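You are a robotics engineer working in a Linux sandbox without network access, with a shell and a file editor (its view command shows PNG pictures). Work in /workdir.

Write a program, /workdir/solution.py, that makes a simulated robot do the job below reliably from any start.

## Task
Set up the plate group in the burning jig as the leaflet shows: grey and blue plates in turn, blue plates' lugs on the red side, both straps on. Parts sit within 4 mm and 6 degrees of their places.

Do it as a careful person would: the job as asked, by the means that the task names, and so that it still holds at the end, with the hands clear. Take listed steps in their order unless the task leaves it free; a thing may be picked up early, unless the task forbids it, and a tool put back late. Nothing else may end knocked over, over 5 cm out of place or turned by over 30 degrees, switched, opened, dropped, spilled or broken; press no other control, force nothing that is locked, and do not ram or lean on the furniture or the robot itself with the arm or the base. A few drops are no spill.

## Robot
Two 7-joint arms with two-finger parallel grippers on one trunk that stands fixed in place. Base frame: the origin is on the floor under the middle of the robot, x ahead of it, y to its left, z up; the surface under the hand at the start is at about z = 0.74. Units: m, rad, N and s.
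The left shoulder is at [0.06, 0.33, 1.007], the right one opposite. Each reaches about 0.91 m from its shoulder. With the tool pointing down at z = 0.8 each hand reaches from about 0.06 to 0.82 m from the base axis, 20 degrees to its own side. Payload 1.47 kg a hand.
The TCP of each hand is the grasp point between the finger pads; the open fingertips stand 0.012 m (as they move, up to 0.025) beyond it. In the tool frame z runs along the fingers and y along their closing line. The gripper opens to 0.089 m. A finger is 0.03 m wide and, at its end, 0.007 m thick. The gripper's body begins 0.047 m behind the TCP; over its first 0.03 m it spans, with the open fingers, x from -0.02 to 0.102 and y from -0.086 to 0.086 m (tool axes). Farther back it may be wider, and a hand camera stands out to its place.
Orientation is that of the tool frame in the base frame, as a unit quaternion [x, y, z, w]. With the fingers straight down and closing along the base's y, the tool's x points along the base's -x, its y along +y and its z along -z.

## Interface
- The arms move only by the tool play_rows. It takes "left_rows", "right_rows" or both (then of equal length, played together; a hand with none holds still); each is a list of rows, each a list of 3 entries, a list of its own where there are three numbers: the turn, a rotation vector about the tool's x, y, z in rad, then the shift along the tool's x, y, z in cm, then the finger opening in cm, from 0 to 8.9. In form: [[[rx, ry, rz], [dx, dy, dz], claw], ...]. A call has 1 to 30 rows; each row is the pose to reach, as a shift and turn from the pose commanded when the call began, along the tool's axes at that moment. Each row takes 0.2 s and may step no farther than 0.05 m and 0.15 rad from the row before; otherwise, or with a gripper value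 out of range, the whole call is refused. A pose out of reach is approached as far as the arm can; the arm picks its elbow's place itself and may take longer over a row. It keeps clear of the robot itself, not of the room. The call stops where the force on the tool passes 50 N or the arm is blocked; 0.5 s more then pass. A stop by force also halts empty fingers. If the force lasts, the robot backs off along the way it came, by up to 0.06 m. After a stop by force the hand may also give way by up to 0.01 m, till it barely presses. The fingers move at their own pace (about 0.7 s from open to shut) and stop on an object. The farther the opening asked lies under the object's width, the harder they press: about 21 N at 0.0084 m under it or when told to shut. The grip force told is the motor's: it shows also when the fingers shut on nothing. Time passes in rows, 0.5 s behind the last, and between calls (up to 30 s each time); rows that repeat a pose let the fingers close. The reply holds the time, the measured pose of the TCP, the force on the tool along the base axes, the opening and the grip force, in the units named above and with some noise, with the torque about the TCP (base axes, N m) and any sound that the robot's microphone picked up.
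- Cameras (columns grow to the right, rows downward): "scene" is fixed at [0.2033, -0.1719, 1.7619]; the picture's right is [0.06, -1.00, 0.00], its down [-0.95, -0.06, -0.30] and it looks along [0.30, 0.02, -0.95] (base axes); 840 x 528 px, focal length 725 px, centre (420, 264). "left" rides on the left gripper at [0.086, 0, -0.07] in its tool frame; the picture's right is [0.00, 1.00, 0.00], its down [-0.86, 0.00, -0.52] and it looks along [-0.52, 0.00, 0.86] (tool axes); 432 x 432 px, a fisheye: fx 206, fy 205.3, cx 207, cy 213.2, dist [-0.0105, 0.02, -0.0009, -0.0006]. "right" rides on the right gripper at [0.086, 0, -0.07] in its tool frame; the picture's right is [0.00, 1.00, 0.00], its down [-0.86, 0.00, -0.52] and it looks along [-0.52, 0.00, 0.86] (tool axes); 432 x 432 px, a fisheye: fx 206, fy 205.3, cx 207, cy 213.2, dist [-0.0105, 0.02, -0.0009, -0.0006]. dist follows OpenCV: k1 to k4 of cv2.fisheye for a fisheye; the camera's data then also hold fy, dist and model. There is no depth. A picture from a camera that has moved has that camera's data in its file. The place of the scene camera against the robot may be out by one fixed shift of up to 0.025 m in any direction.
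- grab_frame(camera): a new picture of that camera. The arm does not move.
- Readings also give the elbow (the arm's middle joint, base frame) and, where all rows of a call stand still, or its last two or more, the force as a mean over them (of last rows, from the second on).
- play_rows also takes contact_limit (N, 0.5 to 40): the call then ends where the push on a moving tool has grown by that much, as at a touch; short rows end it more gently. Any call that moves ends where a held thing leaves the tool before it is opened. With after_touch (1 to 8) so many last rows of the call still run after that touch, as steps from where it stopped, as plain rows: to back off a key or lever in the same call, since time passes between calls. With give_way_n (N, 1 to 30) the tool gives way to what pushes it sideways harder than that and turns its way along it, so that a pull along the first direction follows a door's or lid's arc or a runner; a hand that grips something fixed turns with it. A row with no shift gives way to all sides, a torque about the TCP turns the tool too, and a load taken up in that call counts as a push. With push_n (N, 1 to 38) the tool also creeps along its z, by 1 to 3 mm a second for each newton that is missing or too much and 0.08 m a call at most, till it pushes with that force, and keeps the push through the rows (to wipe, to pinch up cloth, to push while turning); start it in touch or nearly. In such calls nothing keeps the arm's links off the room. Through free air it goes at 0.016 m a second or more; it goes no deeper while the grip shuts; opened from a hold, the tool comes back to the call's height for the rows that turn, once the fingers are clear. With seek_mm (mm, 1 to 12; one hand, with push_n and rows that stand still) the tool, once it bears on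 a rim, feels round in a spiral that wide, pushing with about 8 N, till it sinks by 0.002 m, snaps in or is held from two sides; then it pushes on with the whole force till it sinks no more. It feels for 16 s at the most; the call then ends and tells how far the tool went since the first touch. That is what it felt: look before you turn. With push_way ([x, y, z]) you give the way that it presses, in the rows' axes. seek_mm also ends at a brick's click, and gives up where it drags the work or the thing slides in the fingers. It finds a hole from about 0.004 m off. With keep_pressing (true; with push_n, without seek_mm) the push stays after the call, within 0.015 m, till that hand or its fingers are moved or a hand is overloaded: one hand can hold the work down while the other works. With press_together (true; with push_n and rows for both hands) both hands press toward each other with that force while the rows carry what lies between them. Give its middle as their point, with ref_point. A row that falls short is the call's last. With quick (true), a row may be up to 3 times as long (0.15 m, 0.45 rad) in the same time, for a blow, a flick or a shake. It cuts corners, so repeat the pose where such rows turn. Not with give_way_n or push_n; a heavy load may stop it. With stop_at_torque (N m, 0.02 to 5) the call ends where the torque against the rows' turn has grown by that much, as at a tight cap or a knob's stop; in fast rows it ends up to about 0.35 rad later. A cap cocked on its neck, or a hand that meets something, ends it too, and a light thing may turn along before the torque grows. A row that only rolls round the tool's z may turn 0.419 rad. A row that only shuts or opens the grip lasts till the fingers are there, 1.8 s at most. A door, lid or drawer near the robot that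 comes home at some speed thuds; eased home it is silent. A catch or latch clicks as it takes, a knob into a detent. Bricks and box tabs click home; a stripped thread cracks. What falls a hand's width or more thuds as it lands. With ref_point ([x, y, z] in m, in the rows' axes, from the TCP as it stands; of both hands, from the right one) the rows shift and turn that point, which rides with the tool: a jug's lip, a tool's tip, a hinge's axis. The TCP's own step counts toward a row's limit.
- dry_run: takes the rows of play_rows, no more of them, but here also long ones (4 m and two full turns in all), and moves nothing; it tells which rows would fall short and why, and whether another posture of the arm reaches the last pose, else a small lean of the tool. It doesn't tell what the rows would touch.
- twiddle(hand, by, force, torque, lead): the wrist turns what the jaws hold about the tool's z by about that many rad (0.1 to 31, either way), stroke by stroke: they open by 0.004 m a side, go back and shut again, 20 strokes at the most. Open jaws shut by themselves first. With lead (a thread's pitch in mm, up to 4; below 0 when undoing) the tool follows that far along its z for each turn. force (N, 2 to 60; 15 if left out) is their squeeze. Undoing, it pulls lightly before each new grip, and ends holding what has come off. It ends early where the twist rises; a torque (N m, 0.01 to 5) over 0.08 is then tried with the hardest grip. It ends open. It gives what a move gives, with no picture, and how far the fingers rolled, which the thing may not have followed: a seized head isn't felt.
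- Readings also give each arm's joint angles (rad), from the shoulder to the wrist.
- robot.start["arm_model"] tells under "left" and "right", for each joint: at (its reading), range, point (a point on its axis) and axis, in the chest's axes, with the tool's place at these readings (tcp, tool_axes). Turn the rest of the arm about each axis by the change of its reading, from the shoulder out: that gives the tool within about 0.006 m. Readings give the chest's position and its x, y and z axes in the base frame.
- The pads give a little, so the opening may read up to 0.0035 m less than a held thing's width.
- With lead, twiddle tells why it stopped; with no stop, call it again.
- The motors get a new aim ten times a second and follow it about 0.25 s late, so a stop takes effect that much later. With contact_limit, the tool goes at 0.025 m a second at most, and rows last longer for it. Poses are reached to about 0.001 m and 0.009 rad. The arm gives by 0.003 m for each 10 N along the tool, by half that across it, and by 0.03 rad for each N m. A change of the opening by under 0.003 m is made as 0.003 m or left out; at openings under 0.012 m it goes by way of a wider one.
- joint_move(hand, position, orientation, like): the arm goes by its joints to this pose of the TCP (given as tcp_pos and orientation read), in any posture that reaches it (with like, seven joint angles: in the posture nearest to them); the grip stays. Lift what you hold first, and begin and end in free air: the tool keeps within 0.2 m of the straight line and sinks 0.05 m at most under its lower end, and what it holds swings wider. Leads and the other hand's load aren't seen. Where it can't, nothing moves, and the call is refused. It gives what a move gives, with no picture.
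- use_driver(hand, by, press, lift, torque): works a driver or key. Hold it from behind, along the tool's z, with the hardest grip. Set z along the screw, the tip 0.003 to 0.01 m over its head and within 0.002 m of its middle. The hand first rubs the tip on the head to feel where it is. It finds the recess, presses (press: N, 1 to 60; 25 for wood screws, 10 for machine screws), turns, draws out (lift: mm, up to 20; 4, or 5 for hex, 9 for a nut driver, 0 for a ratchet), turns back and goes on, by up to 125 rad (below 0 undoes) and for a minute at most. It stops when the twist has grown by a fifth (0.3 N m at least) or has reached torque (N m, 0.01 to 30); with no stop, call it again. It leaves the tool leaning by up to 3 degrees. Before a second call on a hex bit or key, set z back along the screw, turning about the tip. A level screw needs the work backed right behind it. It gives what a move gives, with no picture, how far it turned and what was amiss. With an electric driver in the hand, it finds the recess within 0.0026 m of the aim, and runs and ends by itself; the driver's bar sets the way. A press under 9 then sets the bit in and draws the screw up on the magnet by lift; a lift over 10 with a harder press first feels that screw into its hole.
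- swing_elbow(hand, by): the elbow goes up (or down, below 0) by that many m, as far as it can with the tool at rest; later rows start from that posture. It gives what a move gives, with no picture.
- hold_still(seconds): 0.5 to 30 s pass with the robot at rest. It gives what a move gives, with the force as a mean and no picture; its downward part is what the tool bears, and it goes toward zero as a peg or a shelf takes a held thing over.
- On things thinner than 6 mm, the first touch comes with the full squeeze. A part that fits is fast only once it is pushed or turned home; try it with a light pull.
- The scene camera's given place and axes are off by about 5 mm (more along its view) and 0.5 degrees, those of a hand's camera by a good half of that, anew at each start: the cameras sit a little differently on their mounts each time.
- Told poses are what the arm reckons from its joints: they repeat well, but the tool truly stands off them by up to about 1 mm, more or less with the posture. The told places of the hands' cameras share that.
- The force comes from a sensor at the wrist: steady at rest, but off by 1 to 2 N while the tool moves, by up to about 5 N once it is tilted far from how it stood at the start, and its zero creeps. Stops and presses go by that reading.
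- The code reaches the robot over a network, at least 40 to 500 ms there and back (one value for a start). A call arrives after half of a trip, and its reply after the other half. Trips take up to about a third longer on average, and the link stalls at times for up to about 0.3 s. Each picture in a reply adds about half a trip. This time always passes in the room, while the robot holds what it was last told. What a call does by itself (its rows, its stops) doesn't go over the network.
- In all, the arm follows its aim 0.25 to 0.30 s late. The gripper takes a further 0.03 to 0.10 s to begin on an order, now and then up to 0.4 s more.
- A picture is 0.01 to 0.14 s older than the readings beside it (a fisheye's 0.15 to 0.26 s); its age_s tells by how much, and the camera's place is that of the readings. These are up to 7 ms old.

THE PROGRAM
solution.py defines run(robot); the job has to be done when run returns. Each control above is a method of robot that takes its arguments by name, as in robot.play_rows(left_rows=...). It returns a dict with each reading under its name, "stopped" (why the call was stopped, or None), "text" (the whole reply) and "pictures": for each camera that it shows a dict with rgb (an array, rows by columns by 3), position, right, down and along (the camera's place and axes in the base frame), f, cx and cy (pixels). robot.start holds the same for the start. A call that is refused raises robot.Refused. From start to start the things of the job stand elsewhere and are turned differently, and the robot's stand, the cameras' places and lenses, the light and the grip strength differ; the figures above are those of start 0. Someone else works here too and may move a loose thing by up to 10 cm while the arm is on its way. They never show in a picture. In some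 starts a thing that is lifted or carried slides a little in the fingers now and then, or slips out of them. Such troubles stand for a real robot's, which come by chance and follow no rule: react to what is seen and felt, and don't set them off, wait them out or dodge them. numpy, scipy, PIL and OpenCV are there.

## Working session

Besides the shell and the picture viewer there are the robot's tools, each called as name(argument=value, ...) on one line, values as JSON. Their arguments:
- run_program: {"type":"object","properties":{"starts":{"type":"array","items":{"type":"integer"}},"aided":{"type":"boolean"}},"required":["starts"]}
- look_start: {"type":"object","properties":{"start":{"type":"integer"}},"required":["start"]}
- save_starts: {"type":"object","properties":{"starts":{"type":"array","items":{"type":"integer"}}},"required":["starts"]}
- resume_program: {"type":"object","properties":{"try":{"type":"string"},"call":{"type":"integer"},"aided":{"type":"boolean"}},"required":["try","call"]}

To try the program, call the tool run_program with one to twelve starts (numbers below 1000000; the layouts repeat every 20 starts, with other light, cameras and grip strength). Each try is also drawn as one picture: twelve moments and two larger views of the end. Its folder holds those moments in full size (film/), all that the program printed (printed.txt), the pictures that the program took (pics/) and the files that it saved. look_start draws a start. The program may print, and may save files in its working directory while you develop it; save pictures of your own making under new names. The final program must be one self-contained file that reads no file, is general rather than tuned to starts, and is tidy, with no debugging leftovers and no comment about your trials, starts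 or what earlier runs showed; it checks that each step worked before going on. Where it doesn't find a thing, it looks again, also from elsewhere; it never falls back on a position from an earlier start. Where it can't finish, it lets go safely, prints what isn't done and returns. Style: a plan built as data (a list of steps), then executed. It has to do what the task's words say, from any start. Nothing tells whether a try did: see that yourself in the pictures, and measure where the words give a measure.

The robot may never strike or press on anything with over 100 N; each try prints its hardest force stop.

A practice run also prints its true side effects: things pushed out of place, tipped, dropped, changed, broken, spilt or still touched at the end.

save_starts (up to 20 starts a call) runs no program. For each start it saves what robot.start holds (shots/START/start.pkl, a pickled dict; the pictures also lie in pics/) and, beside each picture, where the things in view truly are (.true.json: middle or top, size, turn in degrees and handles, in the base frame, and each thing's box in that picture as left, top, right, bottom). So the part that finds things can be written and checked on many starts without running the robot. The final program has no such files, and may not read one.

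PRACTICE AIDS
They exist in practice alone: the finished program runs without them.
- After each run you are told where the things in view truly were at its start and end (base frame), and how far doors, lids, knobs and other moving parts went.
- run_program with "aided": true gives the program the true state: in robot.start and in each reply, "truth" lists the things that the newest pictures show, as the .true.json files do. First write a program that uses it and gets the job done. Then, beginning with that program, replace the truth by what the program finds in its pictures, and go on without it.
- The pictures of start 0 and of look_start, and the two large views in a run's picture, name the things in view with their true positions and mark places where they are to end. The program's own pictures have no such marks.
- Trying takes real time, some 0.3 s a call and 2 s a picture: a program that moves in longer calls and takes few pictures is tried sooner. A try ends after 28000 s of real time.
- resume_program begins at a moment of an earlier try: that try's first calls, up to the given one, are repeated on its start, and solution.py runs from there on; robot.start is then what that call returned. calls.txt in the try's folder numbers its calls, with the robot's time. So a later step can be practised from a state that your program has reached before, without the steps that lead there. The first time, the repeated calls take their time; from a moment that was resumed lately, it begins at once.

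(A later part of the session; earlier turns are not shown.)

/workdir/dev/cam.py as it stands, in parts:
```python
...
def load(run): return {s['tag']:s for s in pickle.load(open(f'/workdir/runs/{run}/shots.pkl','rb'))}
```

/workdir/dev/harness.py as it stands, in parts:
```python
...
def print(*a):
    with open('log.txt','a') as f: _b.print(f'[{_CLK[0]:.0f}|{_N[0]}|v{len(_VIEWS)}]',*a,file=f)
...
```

```bash
cd /workdir; cat src/60_job.py
```

```text
# ---------------------------------------------------------------- the job

STATIONS = [np.array([x, y, TABLE]) for x, y in
            [(0.52, -0.2), (0.55, -0.55), (0.55, 0.15), (0.36, -0.2), (0.7, 0.1), (0.7, -0.5), (0.45, 0.32), (0.45, -0.66)]]
LANE = -0.21  # in the jig's frame: the strip of bare table before the red wall
MOST_LEAN = 25 * DEG  # of the hand against a part that it sets in
MOST_RIGHTING = 60 * DEG  # of the hand against a strap that it stands on the table
MOST_TRIES, MOST_VAIN_TRIES = 30, 8  # for one part
# Stages of the search for a lost part: the first step in mm and degrees, and the blur of each round.
COARSE, MIDDLING, FINE = (10, (2, 2, 2, 1, 1, 1, 0, 0)), (6, (2, 1, 1, 1, 0, 0)), (2, (1, 1, 0, 0))


class Job:
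    def __init__(self, robot):
        self.fence = Body("fence", FENCE, NEAREST_FENCE)
        self.bodies = [self.fence]
        self.right, self.left = (Arm(robot, side, self.bodies, self.fence) for side in ("right", "left"))
        self.arm = self.right
        self.overviews, self.stations = [], list(STATIONS)
        self.jig, self.leaflet, self.slots = None, None, []

    @property
    def parts(self):
        return [body for body in self.bodies if isinstance(body, Part)]

    def park(self, arm):
        place = np.array([0.34, 0.5 * arm.sign, 1.1])
        arm.go(tool_pose(place, arm.bearing(place) + np.clip(arm.roll, -2, 2)))

    def arm_for(self, point, reach):
        return self.right if norm((point - self.right.shoulder)[:2]) < reach or point[1] < 0 else self.left

    def use(self, arm):
        if arm is not self.arm:
            self.park(self.arm)
            self.arm = arm
        return arm

    def clear_the_view(self):
        for arm in (self.left, self.right):
            arm.move(placed(arm.pose, z=max(arm.pose[2, 3], 1.05)))
        self.park(self.left)

    # ------------------------------------------------------------ finding things

    def look_round(self, point, distance, rolls, **options):
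        return self.use(self.arm_for(point, 0.85)).look_round(point, distance, rolls, **options)

    def prepare(self, views, body):
        """Get the views ready for finding the body among the others."""
        others = [other for other in self.bodies if other.pose is not None and other is not body]
        return [view.expect(others, body) for view in views]

    def candidates(self, body, guesses, views, leeway, levels, pivot=None, count=4):
        """Poses near the guesses that suit the prepared views, other than those of known parts."""
        guesses = np.reshape(guesses, (-1, 4, 4))
        guesses = np.tile(guesses, (max(1, 3 * count // len(guesses)), 1, 1))
        poses = search(body.shape, guesses, views, leeway, levels, 3 * count, pivot)
        if isinstance(body, Part):
            poses = poses[resting_gaps(poses, body.shape, views[0].known) > -4 * MM]
            for twin in (other for other in views[0].known if other.shape is body.shape):
                poses = poses[norm(poses[:, :3] @ np.r_[body.shape.middle, 1] - twin.middle, axis=1) > 9 * MM]
        return [refine(body.shape, pose, views, leeway, pivot=pivot) for pose in varied(body.shape, poses, count)]

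    def fit(self, body, guesses, views, leeway, pivot=None, levels=(1, 1, 0, 0), least=(0.55, 0.6), wary=False):
        """The body's pose near one of the guesses, or None where the views do not bear it out."""
        poses = self.candidates(body, guesses, self.prepare(views, body), leeway, levels, pivot) if views else []
        best = max(poses, key=lambda pose: merit(body.shape, pose, views), default=None)  #DEV
        if "find_plates" not in str(__import__("traceback").extract_stack()) or not isinstance(body, Part): print("   fit", body.name, fmt(best), best is not None and support(body.shape, best, views), len(views), truth(body, best))  #DEV
        doubts = [self.doubt(body.shape, pose, views) if wary else 0 for pose in poses]
        poses = [pose for pose, doubt in zip(poses, doubts) if np.all(support(body.shape, pose, views) - doubt > least)]
        return max(poses, key=lambda pose: merit(body.shape, pose, views), default=None)

    def find_standing(self, body, step, yaws, stance=np.eye(4), **options):
        """Look over the table, from ever more places, for a body that stands on it; True if it is found."""
        guesses = table_grid(BENCH[0], BENCH[1] + (0.1, 0), step * MM, yaws) @ stance
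        leeway = spread(step / 2, step / 2, 0.3, 0, 0, max(4, (yaws[1] - yaws[0]) / 3))
        views = self.overviews
        while True:
            body.pose = self.fit(body, guesses, views, leeway, inv(stance), **options)
            if body.pose is not None or not self.stations:
                return body.pose is not None
            views = self.look_round(self.stations.pop(0), 0.4, (-75, 0, 75), leans=(24, 36, 48))
            self.overviews += views

    def find_fixture(self, name, shape, yaws, **options):
        body = Body(name, shape)
        if not self.find_standing(body, 20, yaws, levels=(2, 2, 1, 1, 0, 0), **options):
            raise Trouble(f"the {name} is nowhere to be seen")
        self.bodies.append(body)
        return body

    def find_jig(self):
        self.jig = self.find_fixture("jig", JIG, range(0, 360, 20), least=(0.4, 0.6))
        self.fence.pose = shift(*self.jig.pose[:3, 3]) @ FENCE_FROM_JIG

    def find_leaflet(self):
        self.leaflet = self.find_fixture("leaflet", LEAFLET, range(-60, 61, 6), stance=turn(Y, -LEAFLET_SLOPE), least=(0.3, 0.7))

    def measure_jig(self):
        """See the jig from all round: that gives its pose and the camera's true place on the hand."""
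        views = []
        for roll, x, y, lean in [(120, 0, 0, 0), (60, 0, 0.06, 0), (0, 0.02, 0, 30),
                                 (0, -0.04, -0.06, 0), (-90, 0, 0.05, 0), (-100, 0, -0.02, 0)]:
            views += self.look_round(self.jig.pose[:3, 3] + (x, y, 0.06), 0.235, [roll], leans=(lean, lean + 12))
        if len(views) < 4:
            raise Trouble("the jig cannot be seen from all round")
        self.jig.pose = calibrate(JIG, self.jig.pose, self.prepare(views, self.jig))
        print("   jig", fmt(self.jig.pose), untwist(inv(self.right.mount) @ views[0].mount) * 1e3, support(JIG, self.jig.pose, views))  #DEV
        if min(support(JIG, self.jig.pose, views)) < 0.6:
            raise Trouble("the views of the jig do not agree")
        for view in self.overviews:
            view.mount = views[0].mount if view.mount is self.right.mount else view.mount
        self.right.mount = views[0].mount
        self.leaflet.pose = refine(LEAFLET, self.leaflet.pose, self.prepare(self.overviews + views, self.leaflet),
                                   spread(5, 5, 0, 0, 0, 2), (5, 4, 3, 2), turn(Y, LEAFLET_SLOPE))
        self.bodies.append(Body("surroundings", SURROUNDINGS, self.jig.pose))
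        self.slots += [self.jig.pose @ plate_goal(slot) for slot in range(9)]

    def find_plates(self, kind, count):
        face = MATERIALS[kind.shape.materials[0]]
        faces = [(face, -50, 50, y - 2.5, y + 2.5, 32, 118) for y in row_of(count, 36)]
        filled = Shape(rack_parts(count)[:1] + faces, 20 * MM, telling=faces)
        rack = self.find_fixture(kind.name + " rack", filled, range(-90, 90, 15), least=(0.4, 0.6))
        rack.shape = Shape(rack_parts(count), 14 * MM)
        seats = [shift(0, y * MM, 8 * MM) for y in row_of(count, 36)]
        plates = [Part(kind.name, kind.shape, rack.pose @ seat, kind) for seat in seats]
        self.bodies += plates
        views = self.look_round(rack.middle + 0.07 * Z, 0.25, (-75, 0, 75))
        self.overviews += views
        closer = self.fit(rack, rack.pose, views, spread(3, 3, 0, 0, 0, 1.5))
        rack.pose = rack.pose if closer is None else closer
        for plate, seat in 2 * list(zip(plates, seats)):
            poses = [self.fit(plate, slot_stances(rack.pose @ seat @ side, 2), views, spread(1, 0.3, 0, 0.7, 0, 0.2), SLOT_PIVOT, (1, 0))
                     for side in (np.eye(4), HALF_TURN)]
            poses = [pose for pose in poses if pose is not None]
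            plate.pose = max(poses, key=lambda pose: merit(kind.shape, pose, views), default=plate.pose)
            plate.sure = bool(poses)
        self.slots += [rack.pose @ seat for seat in seats]

    def find_strap(self, kind):
        strap = Part(kind.name, kind.shape, kind=kind)
        self.bodies.append(strap)
        if not self.find_standing(strap, 12, range(0, 180, 20), least=0.6, wary=True):
            self.seek(strap)

    def follow_leaflet(self, views):
        """Take note if the views show that someone has moved the leaflet."""
        leaflet, offsets = self.leaflet, np.linspace(-0.1, 0.1, 11)
        guesses = [shift(x, y) @ leaflet.pose for x in offsets for y in offsets]
        pose = self.fit(leaflet, guesses, views, spread(10, 10, 0, 0, 0, 4), turn(Y, LEAFLET_SLOPE), (2, 2, 1, 1, 0, 0), (0.4, 0.7))
        if pose is not None and merit(LEAFLET, pose, views) > merit(LEAFLET, leaflet.pose, views) + 0.2:
            print("   LEAFLET moved", fmt(leaflet.pose), fmt(pose))  #DEV
            leaflet.pose = pose

    def doubt(self, shape, pose, views):
        """How much speaks against a pose: it floats, pierces things, is seen through or may be a drawing."""
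        gap = resting_gaps(pose[None], shape, views[0].known)[0]
        at_leaflet = clearance(pose[None], shape.boxes, [self.leaflet])[0] < 0.01
        paleness = 0.3 - 2 * match(shape, pose[None], views, None)[0, 0]
        return np.maximum([10 * (gap - 2 * MM), -100 * (gap + 3.5 * MM), seen_through(shape, pose, views) - 0.25, at_leaflet * paleness], 0).sum()

    def locate(self, part, views, point, reaches, guesses):
        """The pose round the point or a guess that suits the views best, and how far it is borne out."""
        def worth(pose):
            return merit(part.shape, pose, views) - self.doubt(part.shape, pose, views)

        def best_of(guesses, stages):
            best = []
            for size, levels in stages:
                best = sorted(best + self.candidates(part, guesses, views, spread(*[size] * 6), levels, count=8), key=worth)[-1:]
                guesses = best[0] @ look_alikes(part.kind) if best else guesses
            return best

        if len(views) < 2:
            return None, 0
        self.follow_leaflet(views)
        self.prepare(views, part)
        slots = [slot for slot in self.slots if part.kind.is_plate and norm((slot[:3, 3] - point)[:2]) < max(reaches)]
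        seats = [stance for slot in slots for side in (np.eye(4), HALF_TURN) for stance in slot_stances(slot @ side, 4)]
        rough = [resting_guesses(part.shape, views, point, reach) for reach in reaches]
        rough += [jammed_guesses(part.shape, seats)] if seats else []
        poses = [pose for group in rough for pose in best_of(group, (COARSE, MIDDLING, FINE))]
        poses += [pose for group in (seats, guesses) if group for pose in best_of(group, (FINE, MIDDLING))]
        pose = max(poses, key=worth, default=None)
        print("   seek" if len(reaches) > 1 else "   examine", part.name, fmt(pose), pose is not None and support(part.shape, pose, views), len(views), truth(part, pose), pose is not None and round(self.doubt(part.shape, pose, views), 2))  #DEV
        return pose, 0 if pose is None else min(support(part.shape, pose, views)) - self.doubt(part.shape, pose, views)

    def examine(self, part):
        """Look closely at where the part is taken to be; True where it is found there."""
        views = self.look_round(part.middle, 0.23 if part.kind.is_plate else 0.19, (-110, 0, 110))
        pose, credit = self.locate(part, views, part.middle, [0.05], [part.pose])
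        part.sure = credit > 0.63
        part.pose = pose if part.sure else part.pose
        return part.sure

    def seek(self, part):
        """Find a part however it has come to lie, beginning where it was last known to be."""
        last, guesses = (STATIONS[0], []) if part.pose is None else (np.r_[part.middle[:2], TABLE + 0.04], [part.pose])
        ring = [last + 0.13 * turn(Z, yaw * DEG)[:3, 0] for yaw in range(0, 360, 72)]
        for station in [last, *ring, *sorted(STATIONS, key=lambda point: norm(point - last))]:
            part.pose = None
            views = self.look_round(station, 0.3, (-110, 0, 110))
            part.pose, credit = self.locate(part, views, station, [0.09, 0.25], guesses)
            if credit > 0.3 and self.examine(part):
                return
        part.pose = None
        raise Trouble(f"the {part.name} is nowhere to be seen")

    # ------------------------------------------------------------ choosing grips

    def goals(self, part):
        """The poses in which the part is in place: a strap fits either way round."""
        goal = self.jig.pose @ part.goal
        return [goal] if part.kind.is_plate else [goal, goal @ HALF_TURN]

    def in_place(self, part):
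        errors = [untwist(about(shift(*-part.shape.middle), inv(goal) @ part.pose)) for goal in self.goals(part)]
        return any(norm(error[:3]) < 3.2 * MM and norm(error[3:]) < 4.5 * DEG for error in errors)

    def goal_costs(self, part, holds):
        """For each goal (rows) and hold (columns), how awkward the hand would be; from 2 on, too awkward."""
        width, costs = handle_grips(part.kind).width, []
        for goal in self.goals(part):
            tools = goal @ holds
            highest = shift(z=0.015 * part.kind.is_plate) @ tools
            blocked = ~self.right.reaches(tools) | (self.right.room(highest, width + PLAY, [part]) < 0) | (lean_of(holds) > MOST_LEAN)
            camera_side = tools[:, :3, 0] @ self.jig.pose[:3, 1]
            costs.append(0.5 * tightness(self.right.room(tools, width, [part])) + 0.25 * (1 + camera_side) * part.kind.is_plate + 2 * blocked)
        return np.array(costs)

    def rated_holds(self, arm, part, grips):
        """Those of the grips that the arm can take where the part lies, as (cost, grips, hold)."""
        tools = part.pose @ grips.holds
        boxes = hand_boxes(grips.width + PLAY)
        usable = (lean_of(tools) < 55 * DEG) & arm.reaches(tools) & arm.reaches(shift(z=0.05) @ tools) & (lowest(tools, boxes) > -MM)
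        holds, costs, tools = grips.holds[usable], grips.costs[usable], tools[usable]
        room = np.minimum(*(clearance(tools @ shift(z=back), boxes, arm.obstacles(part)) for back in (0, -0.02)))
        costs = costs + 0.8 * lean_of(tools) + tightness(room) + 0.5 * tightness(clearance(tools, boxes, [self.leaflet]) / 8)
        holds, costs = holds[room > 0.5 * MM], costs[room > 0.5 * MM]
        if not part.kind.is_plate:
            costs += 2 * np.maximum(lean_of(holds) - MOST_RIGHTING, 0)
        if arm is self.right and grips.by_handle:
            stood_up = (lean_of(holds) > MOST_LEAN) & part.kind.is_plate
            final = np.where(stood_up[:, None, None], straight_holds(holds), holds)
            costs += np.minimum(self.goal_costs(part, final).min(0), 1) + 0.5 * stood_up
< truncated lines 247-283 >
....linspace(0, 1, 23)[1:], np.r_[way, 0, 0, 0])) for way in ways])
        rooms = np.array([clearance(slide @ start, part.shape.boxes, others) for slide in slides])
        order = np.argsort(-rooms.sum(1))[2 * part.vain_tries:]

        def helps(index):
            part.pose = slides[index, -1] @ start
            return rooms[index].min() >= min(rooms[index, 0], 3 * MM) > -3 * MM and any(self.choices(part))

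        best = next(filter(helps, order), order[0])
        part.pose = start
        return slides[best]

    # ------------------------------------------------------------ handling parts

    def drag(self, part):
        """Press the shut fingers on a part that is hemmed in, and draw it toward the freest side."""
        arm, shape, slide = self.use(self.arm_for(part.middle, 0.68)), part.shape, self.best_slide(part)
        spots = apply(part.pose, shape.spots[(shape.spot_normals @ part.pose[2, :3] > 0.6) & (shape.spot_weights > 0)])
        arm.opening = 0
        for spot in spots[np.argsort(norm(spots - part.middle, axis=1))]:
            tools = np.array([tool_pose(spot, yaw * DEG) @ turn(Y, lean * DEG) @ shift(z=-fingertip(0))
                              for lean in (0, 25, -25) for yaw in range(0, 360, 30)])
            tools = tools[arm.reaches(tools) & arm.reaches(slide[-1] @ tools) & (clearance(tools, hand_boxes(0), arm.obstacles(part)) > 5 * MM)]
            if any(arm.try_go(shift(z=0.03) @ tool) for tool in tools[:3]):
                arm.feel(shift(z=-0.035) @ arm.pose, limit=3, step=2 * MM)
                arm.play([arm.pose] * 8 + [*slide @ arm.pose], push_n=7)
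                print("   dragged", slide[-1][:2, 3], arm.force)  #DEV
                arm.move(shift(z=0.05) @ arm.pose, step=0.015)
                return
        raise Trouble(f"neither hand can get at the {part.name}")

    def take(self, part, grips, hold):
        """From over the part, check that it is still there and close the fingers on it."""
        arm = self.arm
        if part.kind.is_plate and tilt(part.pose) < 5 * DEG:
            pose = self.fit(part, slot_stances(part.pose, 4), [arm.look()], spread(0.5, 0.2, 0.1, 0.5, 0.1, 0.2), SLOT_PIVOT)
        else:
            pose = self.fit(part, part.pose, [arm.look()], spread(1.5, 1.5, 0.2, 0.2, 0.2, 1), level_pivot(part), least=(0.55, 0.4))
        if pose is not None:
            part.pose = pose
        elif not part.vain_tries:
            raise Trouble(f"the {part.name} is not where it was")
        tool = part.pose @ hold
        print("   take", arm.side, grips.width, "hold", fmt(hold), "lean", round(lean_of(tool) / DEG))  #DEV
        on_table = lowest(tool, hand_boxes(arm.opening)) < 2 * MM
        if arm.feel(tool @ shift(z=-0.03), tool @ shift(z=-4 * MM * on_table), limit=5):
            raise Trouble(f"the fingers met something on their way to the {part.name}")
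        if on_table and arm.feel(tool @ shift(z=3 * MM), limit=4, step=MM):
            print("   table at", round(lowest(arm.pose, hand_boxes(arm.opening)) * 1e3, 1), arm.force)  #DEV
            arm.move(shift(z=1.5 * MM) @ arm.pose)
        arm.squeeze()
        print("   gap", arm.gap, arm.force)  #DEV
        if abs(arm.gap - grips.width) > 3.5 * MM:
            raise Trouble(f"the fingers missed the {part.name}")
        arm.load, arm.in_hand = part, inv(hold)

    def lift_clear(self):
        """Draw the hand and its load out, by the freest way, till they are clear of everything."""
        arm = self.arm
        ways = [Z, *(way for way in np.vstack([arm.load.pose[:3, :3].T, -arm.load.pose[:3, :3].T]) if way[2] > 0.1),
                *(unit(Z + way) for way in (X, -X, Y, -Y))]
        paths = [twist(np.outer(np.arange(0.005, 0.2, 0.005), np.r_[way, 0, 0, 0])) @ arm.pose for way in ways]
        rooms = [arm.room(path) for path in paths]
        best = np.argmax([np.minimum(room, 0).sum() + min(room.max(), 18 * MM) for room in rooms])
        if arm.feel(paths[best][np.argmax(np.minimum(rooms[best], 18 * MM))], limit=min(20 + 8 * arm.load.vain_tries, 36)):
            raise Trouble(f"the {arm.load.name} is caught")

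    def measure_load(self):
        """See how the load lies in the fingers now; the view."""
        arm, part = self.arm, self.arm.load
        view, pivot = arm.look(), part.kind.handle_pose
        slid = np.array([shift(z=-slide * MM) @ view.tool @ arm.in_hand for slide in range(-3, 13, 3)])
        turned = slid[:, None] @ about(pivot, twist(np.outer(np.arange(-90, 91, 3) * DEG, np.r_[0, 0, 0, arm.in_hand[1, :3]])))
        leeway = spread(0.5, 1.5, 2, 2, 1.5, 0.7) if part.kind.is_plate else spread(1.5, 1.5, 2, 3, 2, 3)
        for guesses, least in ((slid, 0.7), (turned, 0.55)):
            pose = self.fit(part, guesses, [view], leeway, pivot, (2, 1, 1, 0, 0), (least, 0.3))
            if pose is not None:
                print("   in hand", fmt(inv(view.tool @ arm.in_hand) @ pose))  #DEV
                part.pose, arm.in_hand = pose, inv(view.tool) @ pose
                return view
        raise Trouble(f"the {part.name} cannot be made out in the fingers")

    def stand_up(self):
        """Stand the held plate up on its lower edge, with the grip eased so that the lug turns in it."""
        arm, part = self.arm, self.arm.load
        for _ in range(4):
            plates, holds = swing(part, inv(arm.in_hand))
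            if self.can_swing(arm, part, inv(arm.in_hand)) and arm.can_follow(plates @ holds):
                arm.squeeze(arm.gap - EASE)
                arm.play(plates @ holds, contact_limit=20)
                print("   swung", arm.gap, arm.force, round(1e3 * (arm.pose[2, 3] - TABLE), 1), truth(part, plates[-1]))  #DEV
                arm.in_hand = inv(holds[np.abs(plates @ holds - arm.pose).sum((1, 2)).argmin()])
                arm.squeeze()
                arm.play([shift(z=0.01) @ arm.pose])
            self.lift_clear()
            self.measure_load()
            lean = lean_of(arm.in_hand)
            if lean < 15 * DEG:
                return
            self.touch_down(lambda poses: np.abs(tilt(poses) - max(lean - 35 * DEG, 0)) + 5 * np.abs(poses[:, 2, 0]))
        raise Trouble(f"the {part.name} does not swing up")

    def free_spot(self):
        spots = np.array([self.jig.pose @ shift(LANE, y) for y in np.arange(-0.3, 0.4, 0.03)])
        free = clearance(spots, boxes_mm([(-80, 80, -150, 150, 0, 100)]), self.arm.obstacles())
        wanted = 0 if self.arm is self.left else self.jig.pose[1, 3]
        return spots[np.argmin(np.abs(spots[:, 1, 3] - wanted) - 20 * np.minimum(free, 0)), :3, 3]

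    def touch_down(self, cost):
        """Lower the load onto a free spot of the table, turned so that the cost of its pose is least."""
        arm, shape, spot = self.arm, self.arm.load.shape, self.free_spot()
        tools = np.array([tool_pose(spot, yaw * DEG) @ turn(axis, lean * DEG) for yaw in range(0, 360, 30)
                          for axis in (X, Y, unit(X + Y), unit(X - Y)) for lean in range(-60, 61, 10)])
        tools[:, :2, 3] += spot[:2] - (tools @ arm.in_hand)[:, :2] @ np.r_[shape.middle, 1]
        tools[:, 2, 3] -= lowest(tools @ arm.in_hand, shape.boxes)
        boxes = hand_boxes(arm.opening)
        high = np.maximum(MM - lowest(tools, boxes), 0)
        tools[:, 2, 3] += high
        across = np.abs((tools @ arm.in_hand)[:, :3, 0] @ self.jig.pose[:3, 1])
        costs = cost(tools @ arm.in_hand) + 0.3 * lean_of(tools) + 30 * high + 0.2 * across + 0.05 * norm(tools[:, :3, 0] - arm.pose[:3, 0], axis=1)
        usable = arm.reaches(tools) & arm.reaches(shift(z=0.04) @ tools) & (clearance(tools, boxes, arm.obstacles()) > 0.02)
        if not any(arm.try_go(shift(z=0.04) @ tool) for tool in tools[usable][np.argsort(costs[usable])[:8]]):
            raise Trouble(f"the {arm.side} hand has no clear way to the bare table")
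        arm.feel(shift(z=-0.043) @ arm.pose, limit=4, step=3 * MM)
        print("   touched down: lean", round(lean_of(arm.pose) / DEG), "tilt", round(tilt(arm.load.pose) / DEG), round(1e3 * lowest(arm.load.pose, shape.boxes), 1), arm.force)  #DEV

    def set_down(self):
        """Leave the load on the bare table: a plate lying flat, a strap standing."""
        self.touch_down(lambda poses: np.arccos(np.abs(poses[:, 2, 1]).clip(0, 1)) if self.arm.load.kind.is_plate else tilt(poses))
        self.arm.release(0.08)

    def over_lane(self, pose, beside):
        """The load's pose moved over the bare table, level with a point along the jig's y."""
        spot = apply(self.jig.pose, [LANE, apply(inv(self.jig.pose), beside)[1], 0])
        shape = self.arm.load.shape
        return shift(*(spot - apply(pose, shape.middle))[:2], 0.055 - lowest(pose, shape.boxes)) @ pose

    def set_in(self, part):
        """Carry the part low over the bare table to the jig, and lower it into its place."""
        arm = self.arm
        goal = self.goals(part)[self.goal_costs(part, inv(arm.in_hand)[None]).argmin()]
        aside = self.jig.pose[:3, 1] * -15 * MM
        depth, ready = (0.07, shift(*aside[:2], 0.092)) if part.kind.is_plate else (0.008, shift(z=0.03))
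        via = [self.over_lane(pose, pose[:3, 3]) @ inv(arm.in_hand) for pose in (part.pose, ready @ goal)]
        arm.go(via[1], via[:1])
        for x, y in [(0, 0), (0, 0), (0, 1.2), (0, -1.2), (1, 0), (-1, 0)]:
            arm.go(ready @ goal @ inv(arm.in_hand))
            view = self.measure_load()
            if self.goal_costs(part, inv(arm.in_hand)[None]).min() >= 2:
                raise Trouble(f"the {part.name} has turned in the fingers")
            jig = refine(JIG, self.jig.pose, self.prepare([view], self.jig), spread(0.3, 0.3), reaches=(2, 1.5, 1.5))
            seated = jig @ shift(x * MM, y * MM) @ inv(self.jig.pose) @ goal @ inv(arm.in_hand)
            arm.move(shift(z=depth + 0.012) @ seated)
            caught = arm.feel(shift(z=depth + 0.008) @ seated, shift(z=depth - 0.011) @ seated, limit=5, step=2 * MM)
            if part.kind.is_plate and not caught:
                arm.feel(shift(z=-3 * MM) @ seated, limit=8)
            short = (arm.pose - seated)[2, 3]
            print("   short", round(short * 1e3, 1), arm.force, "jig moved", (jig - self.jig.pose)[:2, 3] * 1e3)  #DEV
            if short < max(depth / 4, 3 * MM):
                return
            arm.move(shift(z=depth + 0.015) @ seated, step=0.01)
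        raise Trouble(f"the {part.name} does not go into its place")

    def seen_in_place(self, part, views):
        leeway = spread(0.7, 0.2, 0.7, 0.2, 0.3, 0.2) if part.kind.is_plate else spread(1, 1, 1, 1, 1, 1.5)
        pose = self.fit(part, self.goals(part), views, leeway)
        part.pose = part.pose if pose is None else pose
        part.sure = pose is not None and self.in_place(part)
        return part.sure

    def handle(self, part):
        """Take the part and set it in or, where this grip will not do, leave it where a better one can be had."""
        part.sure = False
        choice, arm = self.approach(part), self.arm
        if not choice:
            self.drag(part)
            return
        self.take(part, *choice)
        fit_to_set_in = choice[0].by_handle and arm is self.right
        if choice[0].by_handle and part.kind.is_plate and lean_of(arm.in_hand) > MOST_LEAN:
            self.stand_up()
        self.lift_clear()
        if fit_to_set_in and self.goal_costs(part, inv(arm.in_hand)[None]).min() < 2:
            self.set_in(part)
            arm.release()
            self.seen_in_place(part, [arm.look()])
        else:
            self.set_down()
            self.examine(part)

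    def let_go(self):
        """Free the hand, putting its load on the table first where there is a way to."""
        try:
            if self.arm.load:
                self.lift_clear()
                self.set_down()
                return
        except Trouble as trouble:
            print(f"Letting go where the hand is: {trouble}.")
        self.arm.release()

    def settle(self, part):
        """Handle the part till it is seen in its place."""
        before = np.inf
        for _ in range(MOST_TRIES):
            if not part.sure:
                self.seek(part)
            if self.in_place(part):
                return
            part.vain_tries = part.vain_tries + 1 if norm(part.middle - before) < 5 * MM else 0
            before = part.middle
            if part.vain_tries >= MOST_VAIN_TRIES:
                break
            try:
                self.handle(part)
            except Trouble as trouble:
                print(f"Trying again: {trouble}.")
                self.let_go()
        raise Trouble(f"the {part.name} could not be put in its place")

    def install(self, kind, goal):
        part = min((part for part in self.parts if part.kind is kind and part.goal is None),
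                   key=lambda part: norm(part.middle - self.jig.middle))
        part.goal = goal
        if not kind.is_plate:
            self.examine(part)
        self.settle(part)

    def check(self, *kinds):
        """Look at the jig from two sides, and put right any part of these kinds that is out of its place."""
        views = self.look_round(self.jig.pose[:3, 3] + 0.12 * Z, 0.2, (-70, 70))
        for part in self.parts:
            if part.kind in kinds and not self.seen_in_place(part, views):
                self.settle(part)

    def withdraw(self):
        self.park(self.arm)

    def give_up(self):
        self.let_go()
        self.withdraw()


@dataclass(frozen=True)
class Step:
    title: str
    action: callable
    arguments: tuple = ()


PLAN = [
    Step("clear the view", Job.clear_the_view),
    Step("find the jig", Job.find_jig),
    Step("find the leaflet", Job.find_leaflet),
    Step("measure the jig", Job.measure_jig),
    Step("find the blue plates", Job.find_plates, (BLUE, 4)),
    Step("find the grey plates", Job.find_plates, (GREY, 5)),
    Step("find the red strap", Job.find_strap, (RED,)),
    Step("find the black strap", Job.find_strap, (BLACK,)),
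    *[Step(f"put a {kind.name} in slot {slot + 1}", Job.install, (kind, plate_goal(slot)))
      for slot, kind in enumerate([GREY, BLUE] * 4 + [GREY])],
    Step("check that all nine plates sit", Job.check, (GREY, BLUE)),
    Step("put the red strap on the blue plates' lugs", Job.install, (RED, strap_goal(RED))),
    Step("put the black strap on the grey plates' lugs", Job.install, (BLACK, strap_goal(BLACK))),
    Step("check that both straps sit", Job.check, (RED, BLACK)),
    Step("take the hand away", Job.withdraw),
]


def run(robot):
    job = Job(robot)
    for number, step in enumerate(PLAN):
        try:
            print("STEP", step.title)  #DEV
            step.action(job, *step.arguments)
        except Trouble as trouble:
            print(f"Stopped: {trouble}. Not done: " + "; ".join(left.title for left in PLAN[number:]))
            with suppress(Trouble):
                job.give_up()
            return
```

```bash
cd /workdir; sed -n 245,285p src/60_job.py; cat src/30_vision.py
```

```text
            final = np.where(stood_up[:, None, None], straight_holds(holds), holds)
            costs += np.minimum(self.goal_costs(part, final).min(0), 1) + 0.5 * stood_up
        return [(cost, grips, hold) for cost, hold in zip(costs, holds)]

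    def can_swing(self, arm, plate, hold):
        """Whether the plate's lower edge is on the table, with room to stand it up from this hold."""
        poses, holds = swing(plate, hold)
        others = arm.obstacles(plate)
        room = clearance(np.array([plate.pose @ hold, *poses @ holds]), hand_boxes(handle_grips(plate.kind).width), others)
        return (apply(plate.pose, [0.05 * X, -0.05 * X])[:, 2].max() < TABLE + 8 * MM and arm.reaches(poses @ holds).all()
                and room.min() >= min(room[0], 4 * MM) and clearance(poses[4:], plate.shape.boxes, others).min() > 3 * MM)

    def choices(self, part):
        """Unlike ways to take the part, as (arm, grips, hold): the right hand's first, and of those the best."""
        for arm in (self.right, self.left):
            if norm((part.middle - arm.shoulder)[:2]) > (0.74 if arm is self.right else 0.8):
                continue
            rated = [choice for grips in (handle_grips(part.kind), *rim_grips(part.kind)) for choice in self.rated_holds(arm, part, grips)]
            for _ in range(8):
                if rated:
                    _, grips, hold = min(rated, key=lambda choice: choice[0])
                    rated = [choice for choice in rated if np.abs(choice[2] - hold)[:3, :3].max() > 0.1]
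                    too_flat_to_lift = part.kind.is_plate and tilt(part.pose) > 80 * DEG and grips.by_handle
                    if not too_flat_to_lift or self.can_swing(arm, part, hold):
                        yield arm, grips, hold

    def approach(self, part):
        """Bring a hand over the part; the grips and the hold that it is lined up for, or None."""
        for arm, grips, hold in itertools.islice(self.choices(part), max(part.vain_tries - 1, 0), None):
            self.use(arm).opening = grips.width + PLAY
            if arm.try_go(part.pose @ hold @ shift(z=-0.045)):
                return grips, hold
        return None

    def best_slide(self, part):
        """The shifts of the freest slide over the table, if possible of one after which the part can be taken."""
        start, others = part.pose, self.arm.obstacles(part)
        ways = [turn(Z, yaw * DEG)[:3, 0] * length for length in (0.05, 0.1) for yaw in range(0, 360, 30)]
        slides = np.array([twist(np.outer(np.linspace(0, 1, 23)[1:], np.r_[way, 0, 0, 0])) for way in ways])
        rooms = np.array([clearance(slide @ start, part.shape.boxes, others) for slide in slides])
        order = np.argsort(-rooms.sum(1))[2 * part.vain_tries:]
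# ---------------------------------------------------------------- seeing

BLURS = (0.8, 1.8, 4.0)


@dataclass(frozen=True)
class Lens:
    """A fisheye lens as OpenCV models it."""
    size: tuple
    focal: tuple
    centre: tuple
    dist: tuple

    def _stretch(self, angle):
        square = angle * angle
        k = self.dist
        return 1 + square * (k[0] + square * (k[1] + square * (k[2] + square * k[3])))

    def pixels(self, points):
        radius = np.maximum(np.hypot(points[..., 0], points[..., 1]), 1e-9)
        angle = np.arctan2(radius, points[..., 2])
        scale = angle * self._stretch(np.minimum(angle, 1.4)) / radius
        return np.stack([self.centre[i] + self.focal[i] * scale * points[..., i] for i in (0, 1)], -1)

    @lru_cache(maxsize=None)
    def rays(self):
        """The unit ray of each pixel, row by row."""
        rows, columns = np.indices(self.size).reshape(2, -1)
        plane = (np.stack([columns, rows], 1) - self.centre) / self.focal
        angle = bent = norm(plane, axis=1, keepdims=True)
        for _ in range(8):
            angle = bent / self._stretch(angle)
        return np.hstack([unit(plane) * np.sin(angle), np.cos(angle)])


def camera_pose(picture):
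    axes = np.array([picture["right"], picture["down"], picture["along"]]).T
    return twist(np.r_[picture["position"], Rotation.from_matrix(axes).as_rotvec()])


class View:
    """One picture of a hand camera, with the pose and the opening that the hand had."""

    def __init__(self, picture, tool, mount, opening):
        self.rgb = np.ascontiguousarray(picture["rgb"], np.float32)
        self.lens = Lens(self.rgb.shape[:2], (picture["f"], picture["fy"]),
                         (picture["cx"] - 0.5, picture["cy"] - 0.5), tuple(picture["dist"]))
        self.tool, self.mount = tool, mount
        self.usable = self._usable_pixels(opening)
        self.edge_fields = [self._edge_field(blur) for blur in BLURS]
        self.known, self.depth, self.sighted, self.colours, self.alike = [], None, None, None, None

    @property
    def camera(self):
        return self.tool @ self.mount

    def _usable_pixels(self, opening):
        rays = self.lens.rays()
        own = grown(hand_boxes(opening)[:7], 1.5 * MM)
        free = np.isinf(ray_entry(self.mount[:3, 3], rays @ self.mount[:3, :3].T, own).min(1))
        free = (free & (rays[:, 2] > np.cos(62 * DEG))).reshape(self.lens.size)
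        free[:3], free[-3:], free[:, :3], free[:, -3:] = False, False, False, False
        return free.ravel()

    def _edge_field(self, blur):
        """At each pixel the edge's normal at twice its angle, of length 0 (none) to 1 (clear)."""
        image = cv2.GaussianBlur(np.sqrt(self.rgb + 10), (0, 0), blur)
        gx, gy = (cv2.Sobel(image, cv2.CV_32F, *order, scale=blur / 8) for order in ((1, 0), (0, 1)))
        xx, xy, yy = (gx * gx).sum(2), (gx * gy).sum(2), (gy * gy).sum(2)
        return np.stack([xx - yy, 2 * xy]).reshape(2, -1) / (xx + yy + 0.06).ravel()

    def _hits(self, body, rays):
        """The pixels near the body and, for each of them and each box, how far off its ray enters it."""
        box, eye = hull(body.shape.boxes)[0], self.camera[:3, 3]
        way = apply(body.pose, box.mean(0)) - eye
        tangent = way @ way - norm(box[1] - box[0]) ** 2 / 4
        near = np.flatnonzero(self.usable & (rays @ way > (np.sqrt(tangent) if tangent > 0 else -1)))
        return near, ray_entry(apply(inv(body.pose), eye), rays[near] @ body.pose[:3, :3], body.shape.boxes)

    def expect(self, known, sought):
        """Note what the known bodies hide, and which colours they do not account for."""
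        camera = self.camera
        rays = self.lens.rays() @ camera[:3, :3].T
        depth = np.where(self.usable, np.inf, 0)
        material = np.full(len(rays), ANY)
        for body in known:
            near, entry = self._hits(body, rays)
            front = entry.min(1) < depth[near]
            depth[near[front]] = entry[front].min(1)
            material[near[front]] = body.shape.materials[entry[front].argmin(1)]
        ground = camera[:3, 3] + rays * ((TABLE - camera[2, 3]) / np.minimum(rays[:, 2:], -1e-6))
        bare = np.isinf(depth) & (ground[:, :2] > BENCH[0]).all(1) & (ground[:, :2] < BENCH[1]).all(1)
        if sought.pose is not None:
            near, entry = self._hits(sought, rays)
            bare[near] &= np.isinf(entry).all(1)
        tints = self.tints()
        tints -= commonest(tints[bare if bare.sum() > 2000 else self.usable])
        colours = np.array([likeness(tints, ranges) for ranges in LOOKS.values()] + [np.where(np.isinf(depth), -1, 0)])
        unexplained = np.maximum(-colours[material, np.arange(len(rays))], 0)
        self.alike = colours > -0.5
        self.colours = np.minimum(colours, unexplained).astype(np.float32)
        self.known, self.depth, self.sighted = list(known), depth.astype(np.float32), None
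        return self

    def tints(self):
        red, green, blue = cv2.GaussianBlur(self.rgb, (0, 0), 1.0).reshape(-1, 3).T + 3
        return np.log(np.stack([red / green, blue / green, red + green + blue], 1))

    def index(self, pixels):
        rows, columns = self.lens.size
        return (np.clip(pixels[..., 1] + 0.5, 0, rows - 1).astype(np.int32) * columns
                + np.clip(pixels[..., 0] + 0.5, 0, columns - 1).astype(np.int32))

    def colour_at(self, points, material):
        """How well the colour seen at the points suits an unknown thing of that material; 0 where hidden."""
        points = apply(inv(self.camera), points)
        index = self.index(self.lens.pixels(points))
        return self.colours[material, index] * (norm(points, axis=1) < self.depth[index])

    def shows(self, shape, pose, points):
        """Which of the shape's points are hidden neither by itself nor by anything known."""
        places = apply(pose, points)
        seen = self.usable[self.index(self.lens.pixels(apply(inv(self.camera), places)))]
        for frame, boxes in [(pose, shape.boxes)] + [(body.pose, body.shape.boxes) for body in self.known]:
            eye = apply(inv(frame), self.camera[:3, 3])
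            seen &= ray_entry(eye, apply(inv(frame), places) - eye, grown(boxes, -0.2 * MM)).min(1) > 1
        return seen

    def known_edges(self):
        """The visible points of the known bodies' edges, and which of them the picture shows clearly."""
        if self.sighted is None:
            sights = [(body, *sight_edges(body.shape, body.pose, self, 1.5)) for body in self.known]
            self.sighted = (np.vstack([apply(body.pose, body.shape.edges[seen]) for body, seen, *_ in sights]),
                            np.hstack([(np.abs(offsets) < 1) & (contrast > 20) for *_, offsets, contrast in sights]))
        return self.sighted

    def nearest_edges(self, pixels, normals, reach):
        """Offsets along the normals to the likeliest edge within reach, and its contrast."""
        steps = np.arange(-reach - 1.5, reach + 1.51, 0.5)
        lines = pixels[:, None] + steps[:, None] * normals[:, None]
        beside = (normals[:, ::-1] * (1, -1))[:, None]
        profile = sum(cv2.remap(self.rgb, (lines + k * beside).astype(np.float32), None, cv2.INTER_CUBIC)
                      for k in (-1.2, 0, 1.2)) / 3
        slope = norm(profile[:, 3:] - profile[:, :-3], axis=2)
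        before, here, after = slope[:, :-2], slope[:, 1:-1], slope[:, 2:]
        steps = steps[1:-4] + 0.75
        peaks = here * ((here >= before) & (here >= after))
        best = np.arange(len(pixels)), (np.sqrt(peaks) * np.exp(-(steps / reach) ** 2)).argmax(1)
        bend = np.minimum(before[best] - 2 * here[best] + after[best], -1e-6)
        return steps[best[1]] + np.clip(0.25 * (before[best] - after[best]) / bend, -0.5, 0.5), peaks[best]


def commonest(tints):
    """The tint that most of the pixels share."""
    tints = tints[::7]
    middle = np.median(tints, 0)
    for _ in range(4):
        distance = norm((tints - middle) * (1, 1, 0.15), axis=1)
        middle = np.median(tints[distance <= np.median(distance)], 0)
    return middle


def likeness(tints, ranges):
    """From 1 for tints well inside the ranges to -1 for those well outside."""
    result = np.ones(len(tints), np.float32)
    for values, (low, high), softness in zip(tints.T, ranges, (0.04, 0.06, 0.2)):
        result = np.minimum(result, np.minimum(values - low, high - values) / softness)
    return np.maximum(result, -1)


def match(shape, poses, views, level):
    """For each pose, how well the shape's colours and its edges agree with the views."""
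    if len(poses) > 500:
        return np.hstack([match(shape, part, views, level) for part in np.array_split(poses, len(poses) // 250)])
    colour, outline = np.zeros((2, len(poses)))
    for view in views:
        local = (inv(view.camera) @ poses).astype(np.float32)
        axes, origin = local[:, :3, :3].transpose(0, 2, 1), local[:, None, :3, 3]
        eye = -(axes @ local[:, :3, 3:])[..., 0]

        def project(points):
            points = points.astype(np.float32) @ axes + origin
            return view.lens.pixels(points), np.sqrt(np.einsum("...i,...i", points, points))

        def height_over(points, normals):
            return eye @ normals.T - (points * normals).sum(1)

        pixels, distance = project(shape.spots)
        index = view.index(pixels)
        facing = np.maximum(height_over(shape.spots, shape.spot_normals) / distance, 0)
        facing *= distance < view.depth[index] + 2 * MM
        colour += (view.colours[shape.spot_materials, index] * facing) @ shape.spot_weights
        if level is not None:
            pixels, distance = project(shape.edges)
            index = view.index(pixels)
            dx, dy = np.moveaxis(project(shape.edges + MM * shape.edge_ways)[0] - pixels, -1, 0)
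            cos, sin = (field[index] for field in view.edge_fields[level])
            along = (cos * (dy * dy - dx * dx) - sin * 2 * dx * dy) / (dx * dx + dy * dy + 1e-6)
            facing = np.maximum(*(height_over(shape.edges, normals) for normals in shape.edge_normals)) > 0
            facing &= distance < view.depth[index] + 2 * MM
            outline += np.average((np.maximum(along, 0) ** 2 - 0.2) * facing, 1, shape.edge_weights)
    return np.array([colour, outline]) / len(views)


def varied(shape, poses, count):
    """The first so many of the poses, but where there is a choice only a third from any patch of the table."""
    counters = defaultdict(itertools.count)
    ranks = [next(counters[x, y]) for x, y in (poses[:, :2] @ np.r_[shape.middle, 1] // 0.08).tolist()]
    return poses[np.argsort(np.greater_equal(ranks, count / 3), kind="stable")[:count]]


def search(shape, poses, views, leeway, levels=(2, 2, 1, 1, 0, 0), keep=12, pivot=None):
    """Climb from the best of the poses by ever smaller random steps; the results, best first."""
    random = np.random.default_rng(0)
    pivot = shift(*shape.middle) if pivot is None else pivot
    for level, count in ((None, 100 * keep), (levels[0], keep)):
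        if len(poses) > count:
            poses = varied(shape, poses[np.argsort(-match(shape, poses, views, level).sum(0))], count)
    tries = 10 * np.count_nonzero(leeway)
    for level, size in zip(levels, np.geomspace(1, 0.12, len(levels))):
        steps = random.normal(size=(len(poses), tries, 6)) * leeway * size
        steps *= random.random(steps.shape) < 0.7
        steps[:, 0] = 0
        trials = poses[:, None] @ about(pivot, twist(steps))
        scores = match(shape, trials.reshape(-1, 4, 4), views, level).sum(0).reshape(-1, tries)
        poses = trials[np.arange(len(poses)), scores.argmax(1)]
    return poses[np.argsort(-scores.max(1))]


def sight_edges(shape, pose, view, reach):
    """Which edge points of the shape are seen, their normals in the picture and the edges found there."""
    seen = view.shows(shape, pose, shape.edges)
    points, local = shape.edges[seen], inv(view.camera) @ pose
    pixels = view.lens.pixels(apply(local, points))
    normals = unit(view.lens.pixels(apply(local, points + MM * shape.edge_ways[seen])) - pixels)[:, ::-1] * (1, -1)
    offsets, contrast = view.nearest_edges(pixels, normals, reach) if seen.any() else np.zeros((2, 0))
    return seen, normals, offsets, contrast


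def refine(shape, pose, views, leeway, reaches=(3, 2, 1.5, 1.5), pivot=None, mount_leeway=spread()):
    """Fit the pose to the edges by robust least squares; with mount_leeway, the views' mount too."""
    pivot = shift(*shape.middle) if pivot is None else pivot
    scale = np.r_[leeway, mount_leeway]
    basis = np.diag(scale)[scale > 0]
    state, mounts = np.zeros(len(basis)), [view.mount for view in views]

    def unpack(values):
        change = values @ basis
        return pose @ about(pivot, twist(change[:6])), twist(change[6:])

    for reach in reaches:
        variants = [unpack(values) for values in [state, *(state + 0.01 * np.eye(len(state)))]]
        system, target = np.eye(len(state)), -state
        for view, mount in zip(views, mounts):
            seen, normals, offsets, contrast = sight_edges(shape, variants[0][0], view, reach)
            points = np.array([apply(inv(view.tool @ mount @ change) @ variant, shape.edges[seen]) for variant, change in variants])
            moved = (view.lens.pixels(points) * normals).sum(2)
            slopes = (moved[1:] - moved[0]) / 0.01
            weights = np.clip((contrast - 6) / 15, 0, 1) / (1 + (3 * offsets / reach) ** 2)
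            system += (slopes * weights) @ slopes.T
            target += (slopes * weights) @ offsets
        state += np.linalg.solve(system, target)
        for view, mount in zip(views, mounts):
            view.mount = mount @ unpack(state)[1]
    return unpack(state)[0]


def support(shape, pose, views):
    """The shares of the shape's visible edges and of its visible faces that the views bear out."""
    edges, faces, telling = np.array([[0, 4 * len(views)], [0, 0.002], [0.001 * shape.may_hide, 0.002]])
    for view in views:
        seen, _, offsets, contrast = sight_edges(shape, pose, view, 1.5)
        edges += shape.edge_weights[seen] @ ((np.abs(offsets) < 1) & (contrast > 9)), shape.edge_weights[seen].sum()
        facing = (unit(apply(inv(pose), view.camera[:3, 3]) - shape.spots) * shape.spot_normals).sum(1)
        alike = view.alike[shape.spot_materials, view.index(view.lens.pixels(apply(inv(view.camera) @ pose, shape.spots)))]
        weights = np.maximum(facing, 0) * np.maximum(shape.spot_weights, 0) * view.shows(shape, pose, shape.spots)
        faces += weights @ alike, weights.sum()
        telling += weights @ (alike & shape.telling_spots), weights @ shape.telling_spots
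    return np.array([np.divide(*edges), min(np.divide(*faces), np.divide(*telling) + 0.3)])


def seen_through(shape, pose, views):
    """Of the known bodies' edges that the shape would hide, the share that the views show all the same."""
    shown = np.array([0, 12])
    for view in views:
        (points, found), eye = view.known_edges(), apply(inv(pose), view.camera[:3, 3])
        behind = ray_entry(eye, apply(inv(pose), points) - eye, grown(shape.boxes, -2 * MM)).min(1) < 1
        shown += found[behind].sum(), behind.sum()
    return np.divide(*shown)


def merit(shape, pose, views):
    return match(shape, pose[None], views, 0).sum() + support(shape, pose, views) @ (1, 0.3)


def calibrate(shape, pose, views):
    """Fit the camera's mount to views of an upright thing from several sides; the thing's pose."""
    seen = [search(shape, np.tile(pose, (6, 1, 1)), [view], spread(4, 4, 3, 0, 0, 1))[0] for view in views]
    slopes = np.vstack([np.hstack([np.eye(3), -view.tool[:3, :3]]) for view in views] + [10 * np.eye(6)[2]])
    places = np.r_[np.ravel([found[:3, 3] for found in seen]), 10 * TABLE]
    solution = np.linalg.lstsq(slopes, places, rcond=None)[0]
    for view in views:
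        view.mount = shift(*solution[3:]) @ view.mount
    return refine(shape, placed(seen[0], *solution[:2], TABLE), views, spread(3, 3, 0.15, 0, 0, 2),
                  reaches=(3, 2, 2, 1.5, 1.5), mount_leeway=spread(3, 3, 3, 0.3, 0.3, 0.3))
```

```bash
cd /workdir; cat dev/b5.py; cat > /tmp/q.py <<'E'
import numpy as np
np.set_printoptions(precision=2,suppress=True,linewidth=150)
a=np.load('/tmp/b5.npy'); print(a.shape)
d=np.hypot(a[:,2],a[:,3])
for mg in (0.06,0.08,0.1,0.12):
  for se in (0.4,0.55):
    s=(a[:,8]>mg)&(a[:,4]>se)&(a[:,5]>0.7)
    print(mg,se,s.sum(), 'big', np.round(d[s&(d>20)]).astype(int).tolist(), a[s&(d>20),0].astype(int).tolist())
print('cpu',np.nanmean(a[:,9]))
E
/tmp/py /tmp/q.py
```

```text
from b3 import *
def two(i):
    c=C[i]; J,part,V,a=setup(c)
    L=J.leaflet; o=np.linspace(-.1,.1,11); t=time.process_time()
    T=J.fit(L,[shift(x,y)@L.pose for x in o for y in o],V,spread(10,10,0,0,0,4),turn(Y,LEAFLET_SLOPE),(2,2,1,1,0,0),(0,0))
    if T is None: return np.r_[i,np.zeros(9)]
    return np.r_[i,merit(LEAFLET,T,V)-merit(LEAFLET,L.pose,V),(apply(T,LEAFLET.middle)-L.middle)[:2]*1e3,support(LEAFLET,T,V),support(LEAFLET,L.pose,V),np.diff(match(LEAFLET,np.array([L.pose,T]),V,0).sum(0)),time.process_time()-t]
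import sol; sol.print=lambda *a:None
if __name__=='__main__':
    with mp.Pool(2) as p: S=np.array(p.map(two,[i for i,c in enumerate(C) if len(c['views'])>1 and c['run']>'022'],1))
    np.save('/tmp/b5.npy',S)
    print(np.percentile(S,[0,5,50,95,100],axis=0))
    for s in S:
        if s[1]>.13 or C[int(s[0])]['run']=='026_start41': print(C[int(s[0])]['run'],C[int(s[0])]['idx'][0],s)
(574, 10)
0.06 0.4 26 big [37, 36, 34, 35, 33] [528, 530, 531, 532, 538]
0.06 0.55 23 big [37, 36, 34, 35, 33] [528, 530, 531, 532, 538]
0.08 0.4 9 big [37, 36, 34, 35, 33] [528, 530, 531, 532, 538]
0.08 0.55 8 big [37, 36, 34, 35, 33] [528, 530, 531, 532, 538]
0.1 0.4 7 big [37, 36, 34, 35, 33] [528, 530, 531, 532, 538]
0.1 0.55 6 big [37, 36, 34, 35, 33] [528, 530, 531, 532, 538]
0.12 0.4 3 big [36, 34, 35] [530, 531, 532]
0.12 0.55 3 big [36, 34, 35] [530, 531, 532]
cpu 0.5844721765766548
```

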